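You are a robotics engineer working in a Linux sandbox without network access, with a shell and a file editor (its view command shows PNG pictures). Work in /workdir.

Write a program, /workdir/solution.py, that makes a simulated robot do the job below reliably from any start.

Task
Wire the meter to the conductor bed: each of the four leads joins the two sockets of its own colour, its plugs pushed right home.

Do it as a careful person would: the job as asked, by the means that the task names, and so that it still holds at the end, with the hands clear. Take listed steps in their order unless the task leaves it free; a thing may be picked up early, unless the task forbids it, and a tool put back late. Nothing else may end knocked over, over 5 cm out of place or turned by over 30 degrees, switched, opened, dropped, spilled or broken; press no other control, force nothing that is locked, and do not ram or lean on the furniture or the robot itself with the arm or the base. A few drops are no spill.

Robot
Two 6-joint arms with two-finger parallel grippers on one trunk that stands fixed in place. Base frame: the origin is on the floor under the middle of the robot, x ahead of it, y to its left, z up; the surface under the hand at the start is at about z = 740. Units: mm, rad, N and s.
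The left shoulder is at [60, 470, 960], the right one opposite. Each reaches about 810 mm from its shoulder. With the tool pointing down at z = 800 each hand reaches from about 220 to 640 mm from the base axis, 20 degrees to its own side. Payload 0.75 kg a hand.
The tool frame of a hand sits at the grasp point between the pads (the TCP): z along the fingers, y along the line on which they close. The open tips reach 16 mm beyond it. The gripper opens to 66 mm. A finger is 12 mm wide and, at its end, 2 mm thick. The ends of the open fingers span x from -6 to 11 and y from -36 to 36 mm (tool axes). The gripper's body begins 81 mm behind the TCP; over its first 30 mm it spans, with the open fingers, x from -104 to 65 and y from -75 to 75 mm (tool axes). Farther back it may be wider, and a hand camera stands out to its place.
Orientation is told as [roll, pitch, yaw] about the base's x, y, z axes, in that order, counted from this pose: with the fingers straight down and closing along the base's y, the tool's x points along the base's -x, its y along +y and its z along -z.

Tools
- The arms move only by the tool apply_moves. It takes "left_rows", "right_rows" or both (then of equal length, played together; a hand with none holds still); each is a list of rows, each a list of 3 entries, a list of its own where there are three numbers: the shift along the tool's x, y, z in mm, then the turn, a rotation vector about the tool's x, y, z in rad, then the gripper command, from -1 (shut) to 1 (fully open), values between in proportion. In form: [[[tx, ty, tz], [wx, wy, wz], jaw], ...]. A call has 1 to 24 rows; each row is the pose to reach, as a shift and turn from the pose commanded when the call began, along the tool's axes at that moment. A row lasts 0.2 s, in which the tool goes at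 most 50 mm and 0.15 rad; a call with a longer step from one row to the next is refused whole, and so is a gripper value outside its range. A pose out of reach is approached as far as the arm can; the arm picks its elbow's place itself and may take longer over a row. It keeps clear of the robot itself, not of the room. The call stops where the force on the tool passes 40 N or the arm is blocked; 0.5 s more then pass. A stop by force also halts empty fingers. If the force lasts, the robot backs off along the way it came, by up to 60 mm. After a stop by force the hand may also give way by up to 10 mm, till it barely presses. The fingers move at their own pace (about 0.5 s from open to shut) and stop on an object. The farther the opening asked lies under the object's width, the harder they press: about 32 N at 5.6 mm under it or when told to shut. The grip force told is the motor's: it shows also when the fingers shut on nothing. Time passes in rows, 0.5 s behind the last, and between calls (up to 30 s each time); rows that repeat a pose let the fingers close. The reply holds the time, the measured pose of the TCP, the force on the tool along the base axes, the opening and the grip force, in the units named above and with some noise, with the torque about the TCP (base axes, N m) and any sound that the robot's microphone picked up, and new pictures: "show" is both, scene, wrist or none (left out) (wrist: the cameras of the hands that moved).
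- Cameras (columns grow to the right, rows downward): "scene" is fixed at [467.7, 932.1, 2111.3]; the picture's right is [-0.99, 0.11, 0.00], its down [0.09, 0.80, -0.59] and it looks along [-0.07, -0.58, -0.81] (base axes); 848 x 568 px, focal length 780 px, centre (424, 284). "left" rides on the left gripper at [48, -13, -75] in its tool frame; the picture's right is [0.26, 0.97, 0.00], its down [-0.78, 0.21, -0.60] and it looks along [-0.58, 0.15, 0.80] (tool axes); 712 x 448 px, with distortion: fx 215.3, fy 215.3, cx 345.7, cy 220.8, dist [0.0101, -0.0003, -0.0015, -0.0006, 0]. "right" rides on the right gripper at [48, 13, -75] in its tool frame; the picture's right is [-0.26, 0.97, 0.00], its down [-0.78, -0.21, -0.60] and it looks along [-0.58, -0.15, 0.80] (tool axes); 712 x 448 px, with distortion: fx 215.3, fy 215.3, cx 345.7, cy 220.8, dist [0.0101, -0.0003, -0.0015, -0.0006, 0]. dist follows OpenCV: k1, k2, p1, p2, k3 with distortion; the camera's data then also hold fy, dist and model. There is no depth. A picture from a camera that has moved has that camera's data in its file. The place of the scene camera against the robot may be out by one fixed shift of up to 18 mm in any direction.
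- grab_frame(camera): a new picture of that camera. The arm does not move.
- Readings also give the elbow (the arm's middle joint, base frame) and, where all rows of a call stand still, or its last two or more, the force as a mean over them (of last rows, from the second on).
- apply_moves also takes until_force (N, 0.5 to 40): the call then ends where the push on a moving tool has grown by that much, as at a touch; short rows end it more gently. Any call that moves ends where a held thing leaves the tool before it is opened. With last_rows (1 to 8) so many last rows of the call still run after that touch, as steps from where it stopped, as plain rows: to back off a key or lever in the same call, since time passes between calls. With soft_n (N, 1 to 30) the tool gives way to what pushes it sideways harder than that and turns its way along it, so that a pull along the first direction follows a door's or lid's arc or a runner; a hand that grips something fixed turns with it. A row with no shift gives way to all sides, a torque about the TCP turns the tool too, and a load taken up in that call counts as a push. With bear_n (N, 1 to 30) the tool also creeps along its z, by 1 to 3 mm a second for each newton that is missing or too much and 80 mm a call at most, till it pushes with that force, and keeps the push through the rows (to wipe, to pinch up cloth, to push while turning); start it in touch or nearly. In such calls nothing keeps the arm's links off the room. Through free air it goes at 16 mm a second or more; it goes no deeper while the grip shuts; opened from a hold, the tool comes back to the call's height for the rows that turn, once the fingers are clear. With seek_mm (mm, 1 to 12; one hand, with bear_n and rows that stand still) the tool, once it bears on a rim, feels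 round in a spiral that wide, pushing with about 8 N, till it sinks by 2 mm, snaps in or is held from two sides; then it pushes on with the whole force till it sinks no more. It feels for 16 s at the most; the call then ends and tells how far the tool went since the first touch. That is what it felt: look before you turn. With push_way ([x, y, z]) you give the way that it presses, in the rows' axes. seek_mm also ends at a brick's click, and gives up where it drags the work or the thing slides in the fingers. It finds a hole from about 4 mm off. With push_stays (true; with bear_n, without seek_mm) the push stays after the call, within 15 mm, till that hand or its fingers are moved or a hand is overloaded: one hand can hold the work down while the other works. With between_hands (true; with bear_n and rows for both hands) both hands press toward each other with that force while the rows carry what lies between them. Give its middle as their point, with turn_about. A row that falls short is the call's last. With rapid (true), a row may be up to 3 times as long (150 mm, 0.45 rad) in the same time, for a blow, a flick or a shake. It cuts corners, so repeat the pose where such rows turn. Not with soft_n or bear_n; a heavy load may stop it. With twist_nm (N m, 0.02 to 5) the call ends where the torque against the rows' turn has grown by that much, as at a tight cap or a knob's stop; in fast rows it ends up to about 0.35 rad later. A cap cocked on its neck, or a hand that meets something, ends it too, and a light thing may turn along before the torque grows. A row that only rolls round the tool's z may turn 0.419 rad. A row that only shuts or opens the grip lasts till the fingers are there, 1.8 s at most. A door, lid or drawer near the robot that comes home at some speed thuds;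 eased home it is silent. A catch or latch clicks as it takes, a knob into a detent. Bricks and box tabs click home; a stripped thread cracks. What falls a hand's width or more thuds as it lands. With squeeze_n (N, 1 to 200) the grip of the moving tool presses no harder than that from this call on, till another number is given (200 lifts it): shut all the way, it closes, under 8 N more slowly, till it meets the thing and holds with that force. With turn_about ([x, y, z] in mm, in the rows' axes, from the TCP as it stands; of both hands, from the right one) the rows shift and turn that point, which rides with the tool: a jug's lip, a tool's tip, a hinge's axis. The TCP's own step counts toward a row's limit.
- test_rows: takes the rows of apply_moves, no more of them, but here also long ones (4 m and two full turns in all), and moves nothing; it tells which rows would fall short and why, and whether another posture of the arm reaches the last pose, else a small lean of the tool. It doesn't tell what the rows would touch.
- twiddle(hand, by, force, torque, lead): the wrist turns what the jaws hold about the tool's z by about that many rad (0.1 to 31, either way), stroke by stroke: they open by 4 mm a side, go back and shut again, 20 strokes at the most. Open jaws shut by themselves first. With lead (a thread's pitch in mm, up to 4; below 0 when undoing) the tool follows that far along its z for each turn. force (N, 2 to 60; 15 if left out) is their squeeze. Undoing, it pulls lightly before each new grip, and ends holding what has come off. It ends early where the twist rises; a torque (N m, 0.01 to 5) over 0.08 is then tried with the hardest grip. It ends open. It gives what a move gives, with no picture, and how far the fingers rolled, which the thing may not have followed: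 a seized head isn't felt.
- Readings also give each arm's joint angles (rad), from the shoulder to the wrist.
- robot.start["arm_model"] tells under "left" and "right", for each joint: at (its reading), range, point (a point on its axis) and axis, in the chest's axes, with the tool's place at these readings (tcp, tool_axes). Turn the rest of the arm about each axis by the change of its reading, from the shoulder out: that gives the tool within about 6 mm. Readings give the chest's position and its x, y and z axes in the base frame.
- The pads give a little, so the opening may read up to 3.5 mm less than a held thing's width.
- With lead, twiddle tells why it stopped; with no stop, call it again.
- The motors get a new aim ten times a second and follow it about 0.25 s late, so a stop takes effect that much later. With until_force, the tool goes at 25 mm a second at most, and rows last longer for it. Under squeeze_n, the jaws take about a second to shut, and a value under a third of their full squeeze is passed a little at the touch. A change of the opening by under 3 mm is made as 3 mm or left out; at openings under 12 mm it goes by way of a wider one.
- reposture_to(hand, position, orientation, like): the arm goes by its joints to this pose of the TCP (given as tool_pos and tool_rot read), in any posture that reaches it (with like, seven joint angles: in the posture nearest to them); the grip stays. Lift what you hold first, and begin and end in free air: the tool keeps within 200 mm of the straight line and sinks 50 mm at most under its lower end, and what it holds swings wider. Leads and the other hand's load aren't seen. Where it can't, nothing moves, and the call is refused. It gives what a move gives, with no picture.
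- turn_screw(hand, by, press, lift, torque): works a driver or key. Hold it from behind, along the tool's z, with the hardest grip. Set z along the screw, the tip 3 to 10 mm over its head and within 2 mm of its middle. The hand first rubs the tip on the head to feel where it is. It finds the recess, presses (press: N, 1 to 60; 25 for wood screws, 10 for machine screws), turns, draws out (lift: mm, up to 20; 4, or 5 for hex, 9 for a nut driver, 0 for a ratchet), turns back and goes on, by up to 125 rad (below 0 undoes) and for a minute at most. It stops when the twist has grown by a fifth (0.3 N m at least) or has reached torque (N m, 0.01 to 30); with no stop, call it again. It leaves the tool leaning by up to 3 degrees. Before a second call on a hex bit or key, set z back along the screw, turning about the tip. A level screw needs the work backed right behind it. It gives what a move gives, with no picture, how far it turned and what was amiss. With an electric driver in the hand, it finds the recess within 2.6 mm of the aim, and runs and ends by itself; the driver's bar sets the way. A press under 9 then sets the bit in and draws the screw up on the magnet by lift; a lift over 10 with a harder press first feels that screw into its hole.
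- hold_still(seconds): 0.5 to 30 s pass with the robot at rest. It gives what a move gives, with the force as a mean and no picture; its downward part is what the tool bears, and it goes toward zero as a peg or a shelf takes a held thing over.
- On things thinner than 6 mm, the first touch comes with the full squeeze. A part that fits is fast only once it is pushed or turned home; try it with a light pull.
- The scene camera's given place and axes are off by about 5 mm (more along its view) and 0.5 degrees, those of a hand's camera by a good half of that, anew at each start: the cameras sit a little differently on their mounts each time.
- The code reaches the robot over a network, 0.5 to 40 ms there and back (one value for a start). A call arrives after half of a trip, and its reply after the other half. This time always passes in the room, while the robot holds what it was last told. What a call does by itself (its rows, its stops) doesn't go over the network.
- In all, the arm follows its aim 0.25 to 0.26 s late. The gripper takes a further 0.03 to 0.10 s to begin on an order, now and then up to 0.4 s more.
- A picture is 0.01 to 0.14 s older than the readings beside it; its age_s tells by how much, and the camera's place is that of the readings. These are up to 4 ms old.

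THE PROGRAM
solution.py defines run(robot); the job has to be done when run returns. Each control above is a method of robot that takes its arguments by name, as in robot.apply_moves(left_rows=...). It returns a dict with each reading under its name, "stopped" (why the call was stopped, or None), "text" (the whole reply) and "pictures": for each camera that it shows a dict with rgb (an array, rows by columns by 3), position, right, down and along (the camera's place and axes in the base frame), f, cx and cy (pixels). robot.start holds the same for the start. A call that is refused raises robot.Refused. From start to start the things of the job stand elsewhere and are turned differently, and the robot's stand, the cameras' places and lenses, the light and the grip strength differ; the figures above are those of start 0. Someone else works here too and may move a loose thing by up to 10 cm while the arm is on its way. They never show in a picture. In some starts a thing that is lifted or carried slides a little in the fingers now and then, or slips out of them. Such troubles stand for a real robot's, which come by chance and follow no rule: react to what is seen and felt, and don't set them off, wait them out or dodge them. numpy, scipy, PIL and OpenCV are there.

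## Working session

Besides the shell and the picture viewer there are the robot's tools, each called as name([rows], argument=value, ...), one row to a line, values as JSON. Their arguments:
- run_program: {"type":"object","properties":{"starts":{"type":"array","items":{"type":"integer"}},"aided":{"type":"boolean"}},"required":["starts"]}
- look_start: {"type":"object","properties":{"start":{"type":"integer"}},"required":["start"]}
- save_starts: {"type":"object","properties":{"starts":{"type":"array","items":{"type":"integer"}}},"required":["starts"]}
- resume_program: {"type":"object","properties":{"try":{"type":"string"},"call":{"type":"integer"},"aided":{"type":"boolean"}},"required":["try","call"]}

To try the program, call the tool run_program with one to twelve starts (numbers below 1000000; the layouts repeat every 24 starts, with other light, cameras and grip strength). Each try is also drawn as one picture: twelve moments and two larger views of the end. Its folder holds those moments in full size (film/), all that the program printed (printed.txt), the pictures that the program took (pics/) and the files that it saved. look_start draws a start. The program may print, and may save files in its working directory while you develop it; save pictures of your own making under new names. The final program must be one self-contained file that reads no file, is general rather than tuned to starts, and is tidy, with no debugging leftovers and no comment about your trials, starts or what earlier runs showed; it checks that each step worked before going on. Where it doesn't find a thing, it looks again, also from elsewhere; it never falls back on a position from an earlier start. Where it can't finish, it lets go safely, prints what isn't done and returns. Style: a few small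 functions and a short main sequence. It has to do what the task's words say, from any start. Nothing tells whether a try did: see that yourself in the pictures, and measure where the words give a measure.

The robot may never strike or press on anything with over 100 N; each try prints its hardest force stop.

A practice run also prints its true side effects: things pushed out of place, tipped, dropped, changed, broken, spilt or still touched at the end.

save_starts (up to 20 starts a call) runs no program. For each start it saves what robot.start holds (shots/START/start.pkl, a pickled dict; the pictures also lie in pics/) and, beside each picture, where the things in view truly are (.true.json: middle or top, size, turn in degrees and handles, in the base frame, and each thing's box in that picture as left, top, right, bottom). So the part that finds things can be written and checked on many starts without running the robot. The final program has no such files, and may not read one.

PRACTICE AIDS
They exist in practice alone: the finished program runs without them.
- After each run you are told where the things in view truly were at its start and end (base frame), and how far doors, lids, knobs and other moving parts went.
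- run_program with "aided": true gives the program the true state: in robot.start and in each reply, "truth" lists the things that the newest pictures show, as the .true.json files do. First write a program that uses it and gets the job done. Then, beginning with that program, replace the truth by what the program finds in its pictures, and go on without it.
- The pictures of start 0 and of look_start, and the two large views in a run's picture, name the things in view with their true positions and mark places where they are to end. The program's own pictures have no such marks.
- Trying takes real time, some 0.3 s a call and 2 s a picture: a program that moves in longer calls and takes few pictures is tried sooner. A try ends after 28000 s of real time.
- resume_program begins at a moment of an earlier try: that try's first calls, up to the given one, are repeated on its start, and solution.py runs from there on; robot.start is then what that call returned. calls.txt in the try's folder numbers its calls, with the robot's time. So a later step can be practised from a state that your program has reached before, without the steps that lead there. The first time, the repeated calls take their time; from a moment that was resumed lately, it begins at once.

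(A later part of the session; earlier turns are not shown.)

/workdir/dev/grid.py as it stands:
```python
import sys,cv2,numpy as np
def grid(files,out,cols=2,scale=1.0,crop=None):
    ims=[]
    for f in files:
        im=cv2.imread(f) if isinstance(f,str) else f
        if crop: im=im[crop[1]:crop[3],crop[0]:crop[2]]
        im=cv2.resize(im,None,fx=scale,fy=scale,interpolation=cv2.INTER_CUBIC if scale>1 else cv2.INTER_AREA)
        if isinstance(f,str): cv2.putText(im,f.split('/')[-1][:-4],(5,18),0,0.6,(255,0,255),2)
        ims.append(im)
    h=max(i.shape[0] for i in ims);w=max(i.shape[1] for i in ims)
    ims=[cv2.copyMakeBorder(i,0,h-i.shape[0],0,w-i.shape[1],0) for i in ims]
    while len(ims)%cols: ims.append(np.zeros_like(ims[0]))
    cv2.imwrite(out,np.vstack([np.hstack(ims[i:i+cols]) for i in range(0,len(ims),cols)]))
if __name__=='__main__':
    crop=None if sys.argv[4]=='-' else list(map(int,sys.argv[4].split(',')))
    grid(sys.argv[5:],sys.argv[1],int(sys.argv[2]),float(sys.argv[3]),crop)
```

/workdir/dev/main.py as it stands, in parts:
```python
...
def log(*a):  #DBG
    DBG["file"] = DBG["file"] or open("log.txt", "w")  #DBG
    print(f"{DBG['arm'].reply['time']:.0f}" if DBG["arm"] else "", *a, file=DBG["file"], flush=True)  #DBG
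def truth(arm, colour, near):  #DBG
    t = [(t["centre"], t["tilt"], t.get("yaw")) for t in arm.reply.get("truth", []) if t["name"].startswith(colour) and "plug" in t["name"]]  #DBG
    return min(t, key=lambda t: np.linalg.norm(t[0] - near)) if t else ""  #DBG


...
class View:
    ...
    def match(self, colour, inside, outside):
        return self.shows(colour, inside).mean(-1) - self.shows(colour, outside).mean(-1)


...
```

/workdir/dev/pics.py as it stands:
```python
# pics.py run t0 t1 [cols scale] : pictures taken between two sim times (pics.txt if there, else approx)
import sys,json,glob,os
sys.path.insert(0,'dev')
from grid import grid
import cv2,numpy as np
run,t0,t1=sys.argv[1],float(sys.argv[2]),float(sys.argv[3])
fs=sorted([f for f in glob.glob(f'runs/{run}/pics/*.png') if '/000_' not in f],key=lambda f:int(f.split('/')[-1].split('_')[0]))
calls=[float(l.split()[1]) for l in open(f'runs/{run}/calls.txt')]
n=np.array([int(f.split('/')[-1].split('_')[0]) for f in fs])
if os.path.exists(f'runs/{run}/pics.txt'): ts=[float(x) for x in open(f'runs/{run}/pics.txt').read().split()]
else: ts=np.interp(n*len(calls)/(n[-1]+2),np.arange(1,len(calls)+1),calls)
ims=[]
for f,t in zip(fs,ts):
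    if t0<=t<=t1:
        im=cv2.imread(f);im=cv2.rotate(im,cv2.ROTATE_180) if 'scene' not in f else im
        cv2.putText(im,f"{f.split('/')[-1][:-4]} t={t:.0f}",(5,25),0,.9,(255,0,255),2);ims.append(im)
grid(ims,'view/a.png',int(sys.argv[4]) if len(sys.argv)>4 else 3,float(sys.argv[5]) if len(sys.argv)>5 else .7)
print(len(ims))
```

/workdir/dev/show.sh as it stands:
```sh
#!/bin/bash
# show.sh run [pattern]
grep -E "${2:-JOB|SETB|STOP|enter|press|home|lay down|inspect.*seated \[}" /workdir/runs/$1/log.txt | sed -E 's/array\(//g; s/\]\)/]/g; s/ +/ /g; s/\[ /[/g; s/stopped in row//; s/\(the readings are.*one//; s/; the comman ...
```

View /workdir/view/a.png

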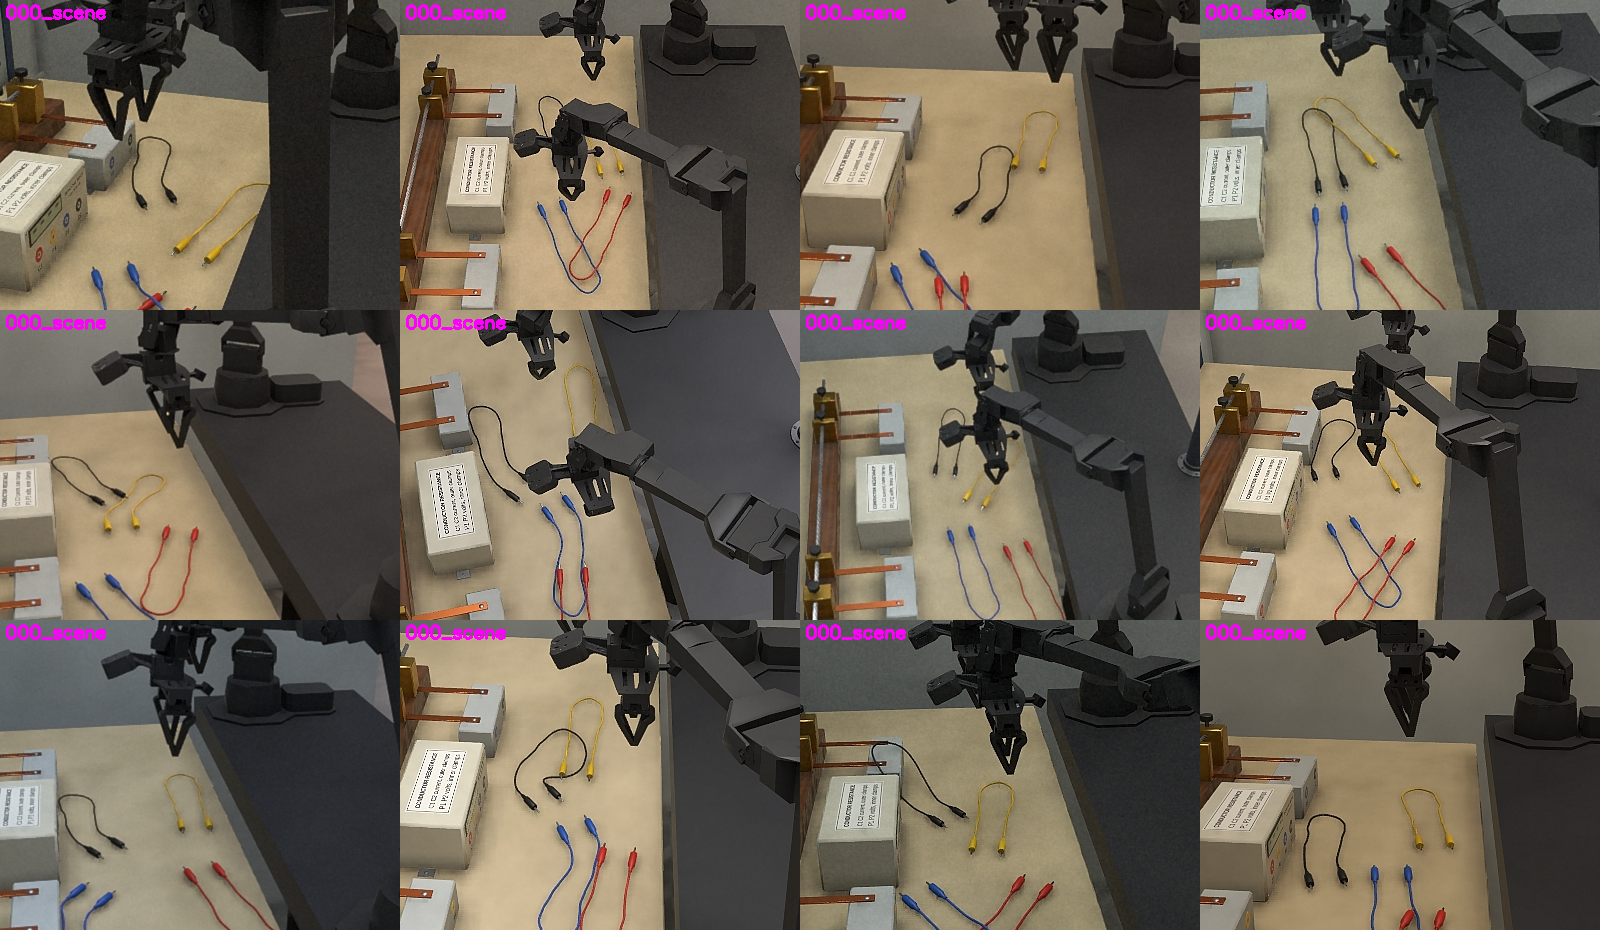

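```bash
cd /workdir; for r in 021_start0 021_start2 021_start3 021_start19; do echo == $r; dev/show.sh $r "JOB|shut|grip|SETB|lay down" 120 | head -48 | awk '{printf "%s | ", $0} /shut|SETB/{print ""}' | cut -c1-260; echo; done
```

```text
== 021_start0
50 JOB right black [460.56 -197.27 746.2 ] -> [521.05 -316.46 785.34] | 58 grip 3 [22. 0.] room 20 | 63 shut [2.48 -2.7 -0.47] 11.4 | 
103 JOB left blue [450.23 3.47 746.2 ] -> [523.65 -25.07 785.24] | 114 grip 10 [22. 10.] room 24 | 119 shut [-0.59 -0.51 -1.29] 11.7 | 
154 JOB right blue [419.06 -60.38 746.2 ] -> [523.02 -216.67 786.16] | 162 grip 0 [22. 0.] room 32 | 167 shut [3.03 0.03 -0.61] 11.4 | 
207 JOB right black [416.92 -196.31 746.2 ] -> [519.37 -61.08 787.07] | 212 grip 17 [22. 10.] room 19 | 220 shut [2.91 -2.72 -0.3 ] 11.7 | 
230 SETBACK the move was stopped | 
240 JOB right yellow [285. -69.92 746.2 ] -> [525.41 24.89 784.2 ] | 246 grip 0 [22. 0.] room 30 | 251 shut [5.64 0.87 1.11] 11.4 | 
294 JOB left red [295.18 87.26 746.2 ] -> [523.54 329.96 784.13] | 302 grip 0 [22. 0.] room 23 | 322 shut [2.04 2.27 -2.06] 11.4 | 
363 JOB right black [536.12 -135.12 746.2 ] -> [519.37 -61.08 787.07] | 371 grip 127 [22. -30.] room -17 | 371 SETBACK there is no room for the hand at the plug | 
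379 JOB left red [226.9 61.75 746.2 ] -> [524.29 75.05 784.39] | 387 grip 26 [22. -20.] room 13 | 395 shut [1.68 -1.99 -1.45] 11.7 | 
426 JOB right black [532.69 -133.97 746.2 ] -> [519.37 -61.08 787.07] | 433 grip 126 [22. -30.] room -17 | 433 SETBACK there is no room for the hand at the plug | 
473 JOB left yellow [522.4 -3.08 746.2 ] -> [523.74 229.43 784.43] | 488 SETBACK the plug is not where it was seen | 
503 JOB right black [532.7 -134.08 746.2 ] -> [519.37 -61.08 787.07] | 514 grip 116 [22. -30.] room -14 | 514 SETBACK there is no room for the hand at the plug | 
554 JOB left yellow [522.63 -2.99 746.2 ] -> [523.74 229.43 784.43] | 568 SETBACK the plug is not where it was seen | 
612 JOB right yellow [526.65 -3.27 746.2 ] -> None | 625 SETBACK the plug is not where it was seen | 
710 JOB right black [532.95 -133.64 746.2 ] -> [519.54 -62.1 787.4 ] | 714 grip 104 [22. -30.] room -10 | 714 SETBACK there is no room for the hand at the plug | 
755 JOB right black [531.9 -130.65 746.2 ] -> [519.54 -62.1 787.4 ] | 761 grip 105 [22. -30.] room -10 | 761 SETBACK there is no room for the hand at the plug | 
769 JOB left yellow [521.03 -2.06 746.2 ] -> [524.11 229.65 783.71] | 784 SETBACK the plug is not where it was seen | 
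798 JOB right black [533.22 -133.75 746.2 ] -> [519.54 -62.1 787.4 ] | 806 grip 109 [22. -30.] room -11 | 806 SETBACK there is no room for the hand at the plug | 

== 021_start2
51 JOB left blue [455.13 46.64 746.2 ] -> [528.03 -16.26 779.16] | 63 grip 0 [22. 0.] room 15 | 68 shut [6.19 2.17 0.48] 11.5 | 
119 JOB right black [416.31 -116.83 746.2 ] -> [522.03 -331.45 784.31] | 130 grip 0 [22. 0.] room 21 | 135 shut [-1.22 0.3 -0.74] 11.5 | 
191 JOB right blue [408.25 -17.04 746.2 ] -> [524.7 -231.71 784.28] | 196 grip 0 [22. 0.] room 45 | 201 shut [0.55 0.84 -0.67] 11.5 | 
233 JOB right black [384.93 -224.78 746.2 ] -> [524.33 -77.54 784.94] | 239 grip 0 [22. 0.] room 48 | 244 shut [1.64 -0.06 -0.18] 11.5 | 
277 JOB right yellow [319.76 -92.42 746.2 ] -> [529.23 34.67 781.84] | 283 grip 0 [22. 0.] room 60 | 288 shut [-0.18 1.88 3.29] 11.5 | 
320 JOB left red [287.24 -2.19 746.2 ] -> [528.94 339.52 782.4 ] | 332 grip 10 [22. -10.] room 21 | 337 shut [2.36 0.02 0.48] 11.5 | 
386 JOB left red [321.9 -57.69 746.2 ] -> [528.63 84.33 782.13] | 391 grip 0 [22. 0.] room 65 | 397 shut [6.69 -1.9 2.7 ] 12.6 | 
400 lay down [400. 30. 746.2] | 414 JOB left yellow [253.46 -96.89 746.2 ] -> [529.06 238.64 780.92] | 419 SETBACK the place is out of reach | 
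460 JOB left red [373.47 -28.88 746.2 ] -> [528.63 84.33 782.13] | 469 grip 0 [22. 0.] room 33 | 475 shut [-0.02 -1.15 -0.17] 11.5 | 
521 JOB right yellow [213.52 -95.08 746.2 ] -> None | 531 grip 20 [22. 20.] room 17 | 538 shut [1.81 2.34 1.4 ] 12.2 | 
541 lay down [310. 30. 746.2] | 558 JOB left yellow [341.3 101.55 746.2 ] -> [529.06 238.64 780.92] | 565 grip 0 [22. 0.] room 52 | 570 shut [3.62 -1. -0.65] 11.5 | 

== 021_start3
52 JOB left blue [472.07 108.04 746.2 ] -> [524.17 -25.15 788.85] | 64 grip 10 [22. 10.] room 18 | 69 shut [0.17 -1.33 -1.05] 11.4 | 
107 JOB left red [440.88 170.94 746.2 ] -> [516.88 332.66 780.83] | 114 grip 0 [22. 0.] room 19 | 119 shut [0.66 2.01 -1.16] 11.4 | 
159 JOB right black [425.06 -9.78 746.2 ] -> [522.58 -322.02 787.42] | 172 grip 0 [22. 0.] room 65 | 177 shut [2.11 2.25 -0.48] 11.4 | 
227 JOB right black [421.85 -158.37 746.2 ] -> [520.3 -67.68 788.45] | 235 grip 0 [22. 0.] room 27 | 240 shut [1.64 0.07 -1.25] 11.4 | 
280 JOB left red [382.09 161.95 746.2 ] -> [519.65 73.66 783.66] | 288 grip 10 [22. -10.] room 57 | 293 shut [2.37 3.39 -0.51] 11.4 | 
323 JOB right yellow [331.9 -177.81 746.2 ] -> [521.66 23.12 783.66] | 331 grip 6 [22. 0.] room 58 | 336 shut [4.11 -1.55 0.25] 11.4 | 
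409 JOB right blue [532.02 -9.64 746.2 ] -> [523.22 -222.1 787.41] | 423 SETBACK the plug is not where it was seen | 
469 JOB left yellow [525.89 48.24 746.2 ] -> [518.46 231. 781.34] | 484 SETBACK the plug is not where it was seen | 
528 JOB left yellow [165.61 -131.26 746.2 ] -> [518.46 231. 781.34] | 528 SETBACK the place is out of reach | 
572 JOB right blue [510.27 -44.61 746.2 ] -> [523.22 -222.1 787.41] | 586 SETBACK the plug is not where it was seen | 
632 JOB left yellow [165.4 -131.44 746.2 ] -> [518.46 231. 781.34] | 632 SETBACK the place is out of reach | 
676 JOB right blue [540.34 -82.29 746.2 ] -> [523.22 -222.1 787.41] | 698 SETBACK the plug is not where it was seen | 
707 JOB right yellow [538.14 -18.17 746.2 ] -> None | 719 SETBACK the plug is not where it was seen | 
764 JOB left blue [530.78 156.31 746.2 ] -> None | 776 grip 165 [22. -10.] room -37 | 776 SETBACK there is no room for the hand at the plug | 
785 JOB left yellow [517.84 -4.86 746.2 ] -> [518.46 231. 781.34] | 796 SETBACK the plug is not where it was seen | 
840 JOB right blue [510.98 -44.43 746.2 ] -> [523.22 -222.1 787.41] | 853 SETBACK the plug is not where it was seen | 

== 021_start19
50 JOB left blue [363.81 188. 746.2 ] -> [471.27 71.5 787.02] | 63 grip 0 [22. 0.] room 19 | 68 shut [2.51 -0.88 -0.45] 11.6 | 
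111 JOB left red [326.6 123.9 746.2] -> [468.99 428.35 782.37] | 120 grip 0 [22. 0.] room 68 | 125 shut [2.85 0.76 -0.39] 11.5 | 
160 JOB right black [390.05 -74.49 746.2 ] -> [466.63 -222.41 785.32] | 173 grip 50 [8. -20.] room 14 | 182 shut [0.1 0.54 -2.7 ] 11.9 | 
217 JOB right black [431.08 -45.27 746.2 ] -> [471.34 22.12 786.93] | 228 grip 30 [22. 30.] room 29 | 236 SETBACK the place is out of reach | 
247 JOB left red [272.53 130.28 746.2 ] -> [471.4 173.1 785.7] | 256 grip 20 [22. -20.] room 20 | 263 shut [2.77 0.44 -1.24] 12.1 | 
288 SETBACK the plug has fallen out | 
297 JOB left yellow [277.61 72.6 746.2 ] -> [469.47 326.93 782.76] | 306 grip 30 [22. 30.] room 20 | 313 shut [1.83 -0.98 1.14] 11.5 | 
323 SETBACK the plug has shifted in the fingers | 
338 JOB left yellow [406.11 45.89 746.2 ] -> [468.11 329.3 781.75] | 344 grip 0 [22. 0.] room 21 | 349 shut [0.7 -0.24 -0.95] 11.4 | 
392 JOB left red [482.31 178.36 746.2 ] -> [470.03 173.96 785.2 ] | 401 SETBACK the plug is not where it was seen | 
409 JOB left black [473.11 447.57 746.2 ] -> [471.34 22.12 786.93] | 419 SETBACK the plug is not where it was seen | 
429 JOB left black [473.49 340.11 746.2 ] -> [471.34 22.12 786.93] | 439 SETBACK the plug is not where it was seen | 
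449 JOB right black [430.97 -71.01 746.2 ] -> [471.34 22.12 786.93] | 464 SETBACK the plug is not where it was seen | 
475 JOB right black [489.12 -530.17 746.2 ] -> [471.34 22.12 786.93] | 488 SETBACK the plug is not where it was seen | 
499 JOB left red [482.87 178.66 746.2 ] -> [470.03 173.96 785.2 ] | 508 SETBACK the plug is not where it was seen | 
517 JOB right black [440.46 -111.66 746.2 ] -> [471.34 22.12 786.93] | 538 SETBACK the plug is not where it was seen | 
549 JOB left blue [225.27 297.45 746.2 ] -> None | 561 grip 0 [22. 0.] room 19 | 566 shut [-2.42 0.48 -0.96] 11.4 | 
569 lay down [290. 30. 746.2] | 585 JOB right blue [317.17 -5.77 746.2 ] -> [468.3 -122.04 785.59] | 595 grip 0 [22. 0.] room 20 | 600 shut [0.98 1.56 0.26] 11.4 | 
640 JOB left black [472.61 446.93 746.2 ] -> [471.34 22.12 786.93] | 650 SETBACK the plug is not where it was seen | 
661 JOB right black [480.82 -169.76 746.2 ] -> [471.34 22.12 786.93] | 677 SETBACK the plug is not where it was seen | 
```

```bash
cd /workdir; awk '$1>=200 && $1<=240' runs/021_start0/log.txt | sed -E 's/array\(//g; s/ +/ /g' | cut -c1-330; python3 dev/pics.py 021_start0 205 236 3 0.75
```

```text
202 inspect right blue [ 522.26 -219.04 785.01] seated [ 520.19 -218.08 786.05 -0. -0.01 2.35 0.96 0.99] ring None ([517.0, -230.0, 782.0], 90, -125.0)
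207 survey right [('black', [ 418., -172.]), 44, [0.72, 0.89, 1. ])), ('red', [290., 88.]), -84, [0.81, 0.94, 0. ])), ('yellow', [255., -72.]), 109, [1. , 0.9 , 0.26])), ('yellow', [306., -55.]), 109, [0.98, 0.84, 0.06]))]
207 JOB right black [ 416.92 -196.31 746.2 ] -> [519.37 -61.08 787.07]
212 again 60 [([ 414.42, -178.81, 724.79]), 45, [0.53, 0.85, 0. ]))] ([406.0, -191.0, 746.0], 90, 42.0)
212 grip 17 [22. 10.] room 19
214 again 24 [([ 413.33, -182.81, 745.22]), 43, [0.87, 0.82, 0.38]))] ([409.0, -191.0, 746.0], 90, 115.0)
215 again 24 [([ 414.44, -182.93, 747.31]), 42, [0.89, 1. , 0. ]))] ([409.0, -191.0, 746.0], 90, 41.0)
218 down [ 0.51 -2.42 0.8 ] [-4.7, -6.0, 18.8]
220 shut [ 2.91 -2.72 -0.3 ] 11.7
222 held [17.53 -0.42 -1.99 0.02 -0.02 0.96 0.78] 11.7
228 sight 45 0 ring None None None tip-ring None [-0. -0.01 -0. ] ([509.0, -120.0, 774.0], 85, -53.0)
230 STOP stopped in row 8 (right hand): the arm was blocked; the commanded pose is now the measured one [ 480.5 -108.8 795.4]
230 SETBACK the move was stopped
240 survey right [('red', [290., 88.]), -84, [0.81, 0.92, 0. ])), ('yellow', [255., -72.]), 110, [1. , 0.92, 0. ])), ('yellow', [285., -70.]), 104, [1. , 0.92, 0. ]))]
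240 JOB right yellow [285. -69.92 746.2 ] -> [525.41 24.89 784.2 ]
4
```

View /workdir/view/a.png

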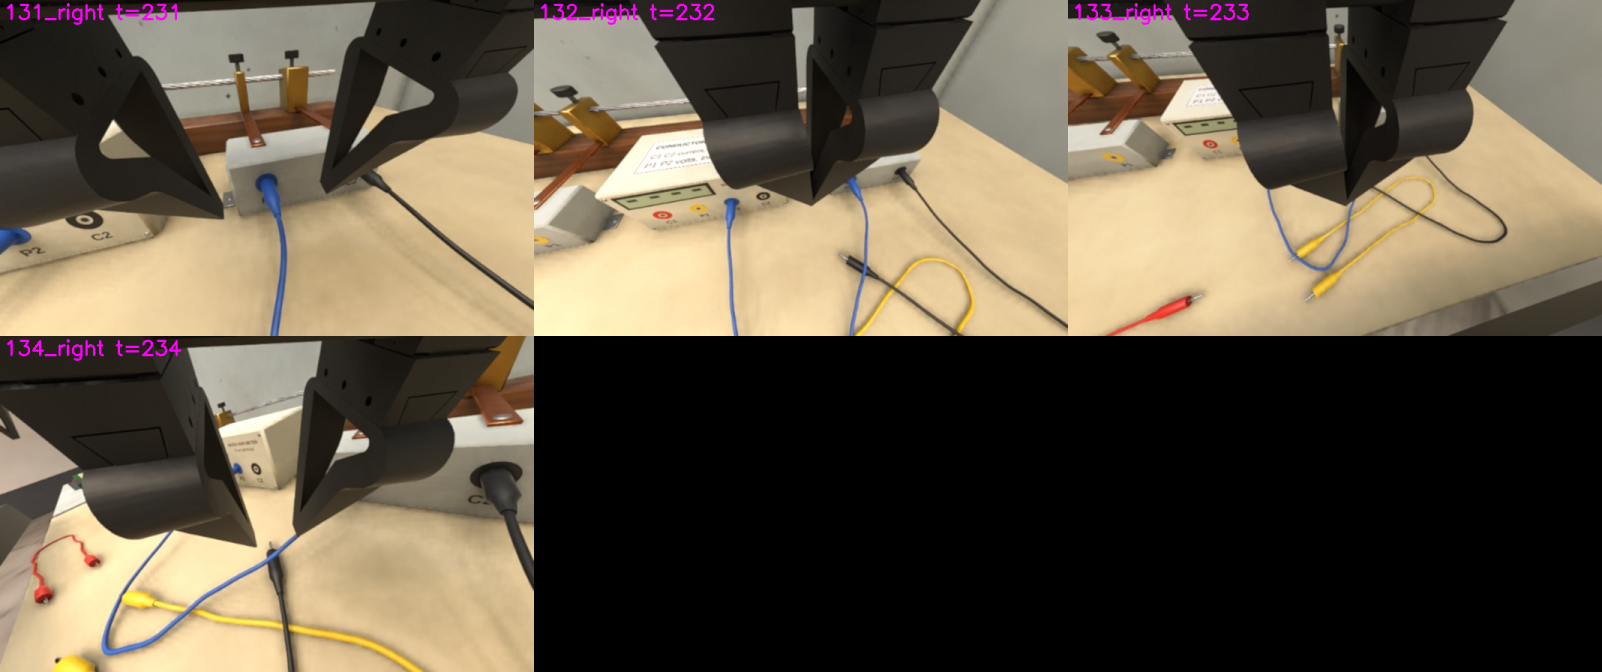

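```bash
cd /workdir; python3 dev/pics.py 021_start0 234.5 262 3 0.75
```

```text
5
```

View /workdir/view/a.png

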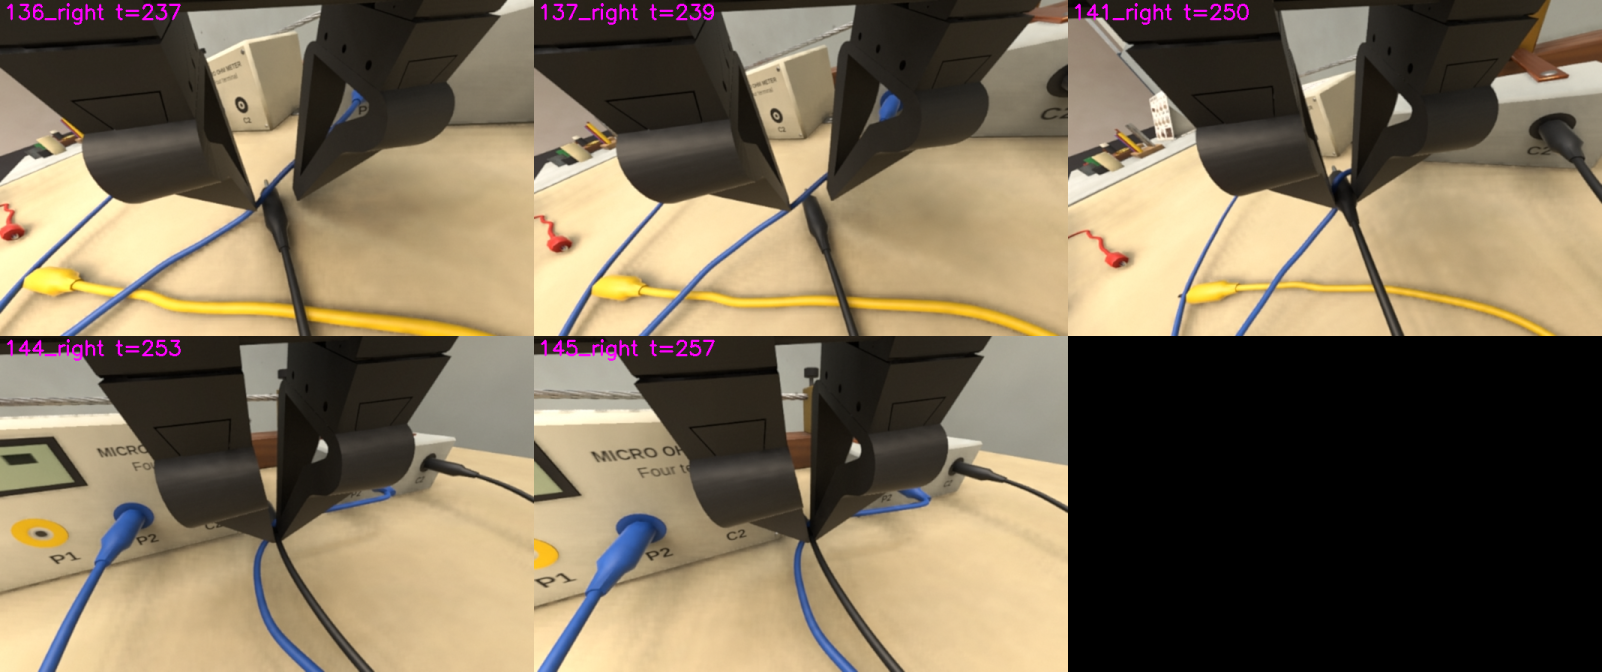

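```bash
cd /workdir; cat > dev/t22.py <<'E'
import re,sys
from numpy import array
import numpy as np
for run,face in (('021_start0',525),('021_start2',525),('021_start3',525),('021_start19',475)):
    rows=[]
    for l in open(f'runs/{run}/log.txt'):
        m=re.match(r'(\d+) survey (\w+) (.*)',l)
        if m:
            for c,p,y,d in eval(m[3]): rows.append((c,round(p[0]-face),int(p[1]),y,*d))
    near=[r for r in rows if r[1]>-35 or r[1]+face<200 or abs(r[2])>350]
    far=[r for r in rows if r not in near]
    print(run,len(far),'far: quality pct',np.percentile([r[4] for r in far],[0,5,20,50]),'score',np.percentile([r[5] for r in far],[0,5,20,50]))
    seen=set()
    for r in sorted(near):
        k=(r[0],r[1]//15,r[2]//20)
        if k not in seen: print('  ',r[0][:3],*r[1:],end=';')
        seen.add(k)
    print()
E
python3 dev/t22.py
```

```text
021_start0 39 far: quality pct [0.72  0.809 0.81  0.85 ] score [0.67  0.831 0.876 0.92 ]
   bla -20 -126 -162 0.74 0.65 0.0;   bla -9 -131 -160 0.66 0.75 0.32;   bla 6 -130 -163 0.6 0.78 0.26;   bla 8 -351 111 0.51 0.67 1.0;   bla 15 -244 151 0.51 0.65 1.0;   yel -4 -2 -180 0.53 0.69 0.58;   yel 2 -3 180 0.57 0.7 0.19;   yel 15 -3 176 0.51 0.65 0.64;
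021_start2 54 far: quality pct [0.62  0.686 0.802 0.81 ] score [0.67   0.7165 0.796  0.92  ]

021_start3 31 far: quality pct [0.66 0.78 0.81 0.81] score [0.69  0.785 0.91  0.94 ]
   bla -5 325 83 0.74 0.7 1.0;   blu -23 179 158 0.71 0.73 1.0;   blu -15 -45 176 0.58 0.72 0.38;   blu -15 163 -66 0.81 0.9 0.38;   blu -12 152 -64 1.0 0.89 0.0;   blu 4 178 -158 0.79 0.68 1.0;   blu 6 -9 -179 0.62 0.68 1.0;   blu 6 156 24 0.96 0.77 0.0;   blu 15 -82 -180 0.7 0.67 1.0;   yel -360 -131 157 0.62 0.76 0.9;   yel -7 -5 179 0.62 0.65 1.0;   yel -1 53 -178 0.57 0.65 1.0;   yel 1 48 179 0.6 0.67 1.0;   yel 10 -18 -178 0.55 0.67 1.0;   yel 15 -19 -178 0.66 0.68 1.0;
021_start19 75 far: quality pct [0.51 0.77 0.81 0.81] score [0.65  0.831 0.928 0.97 ]
   bla -34 -82 125 0.79 0.99 0.0;   bla -33 -47 98 1.0 0.97 0.0;   bla -31 -78 123 0.85 1.0 0.0;   bla -29 -81 125 0.81 0.99 0.0;   bla -26 -47 97 1.0 0.9 0.0;   bla -13 -37 98 0.87 0.85 0.58;   bla -3 338 83 0.66 0.65 1.0;   bla -3 447 83 0.77 0.65 0.51;   bla -2 340 83 0.83 0.66 1.0;   bla 0 285 163 0.71 0.65 0.19;   bla 5 -171 -83 0.72 0.68 0.32;   bla 6 -524 139 0.51 0.66 0.0;   bla 8 451 84 0.62 0.67 0.06;   bla 15 -532 -44 0.56 0.65 0.0;   blu -277 392 -170 0.81 0.95 0.0;   blu -17 63 179 0.51 0.65 0.0;   blu 14 129 -179 0.55 0.69 0.9;   red 1 253 -177 0.6 0.66 0.32;   red 6 191 0 1.0 0.81 0.0;   red 7 178 -1 0.98 0.78 0.38;   red 14 145 -8 0.72 0.83 0.58;   yel -18 327 -180 0.61 0.69 1.0;
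```

```bash
cd /workdir; cp dev/main.py dev/main_021.py; python3 - <<'E'
import numpy as np
l=open('runs/022_start24/truth.txt').readlines()
for k in (0,len(l)-1):
    t=eval(l[k])
    for n,c,cs in t[3]:
        if cs: cs=np.array(cs); print(n,len(cs),np.linalg.norm(np.diff(cs,axis=0),axis=1).sum().round(), cs.round().tolist() if k==0 else '')
E
```

```text
blu 4 324.0 [[387.0, 45.0, 746.0], [441.0, 48.0, 746.0], [414.0, 277.0, 742.0], [377.0, 265.0, 742.0]]
red 4 318.0 [[218.0, 104.0, 746.0], [271.0, 111.0, 746.0], [234.0, 333.0, 742.0], [195.0, 331.0, 742.0]]
bla 4 507.0 [[286.0, -419.0, 742.0], [432.0, -242.0, 746.0], [392.0, -210.0, 747.0], [261.0, -394.0, 742.0]]
yel 4 310.0 [[360.0, -329.0, 745.0], [393.0, -311.0, 747.0], [313.0, -108.0, 746.0], [262.0, -126.0, 746.0]]
blu 4 332.0 
red 4 342.0 
bla 4 512.0 
yel 4 485.0 
```

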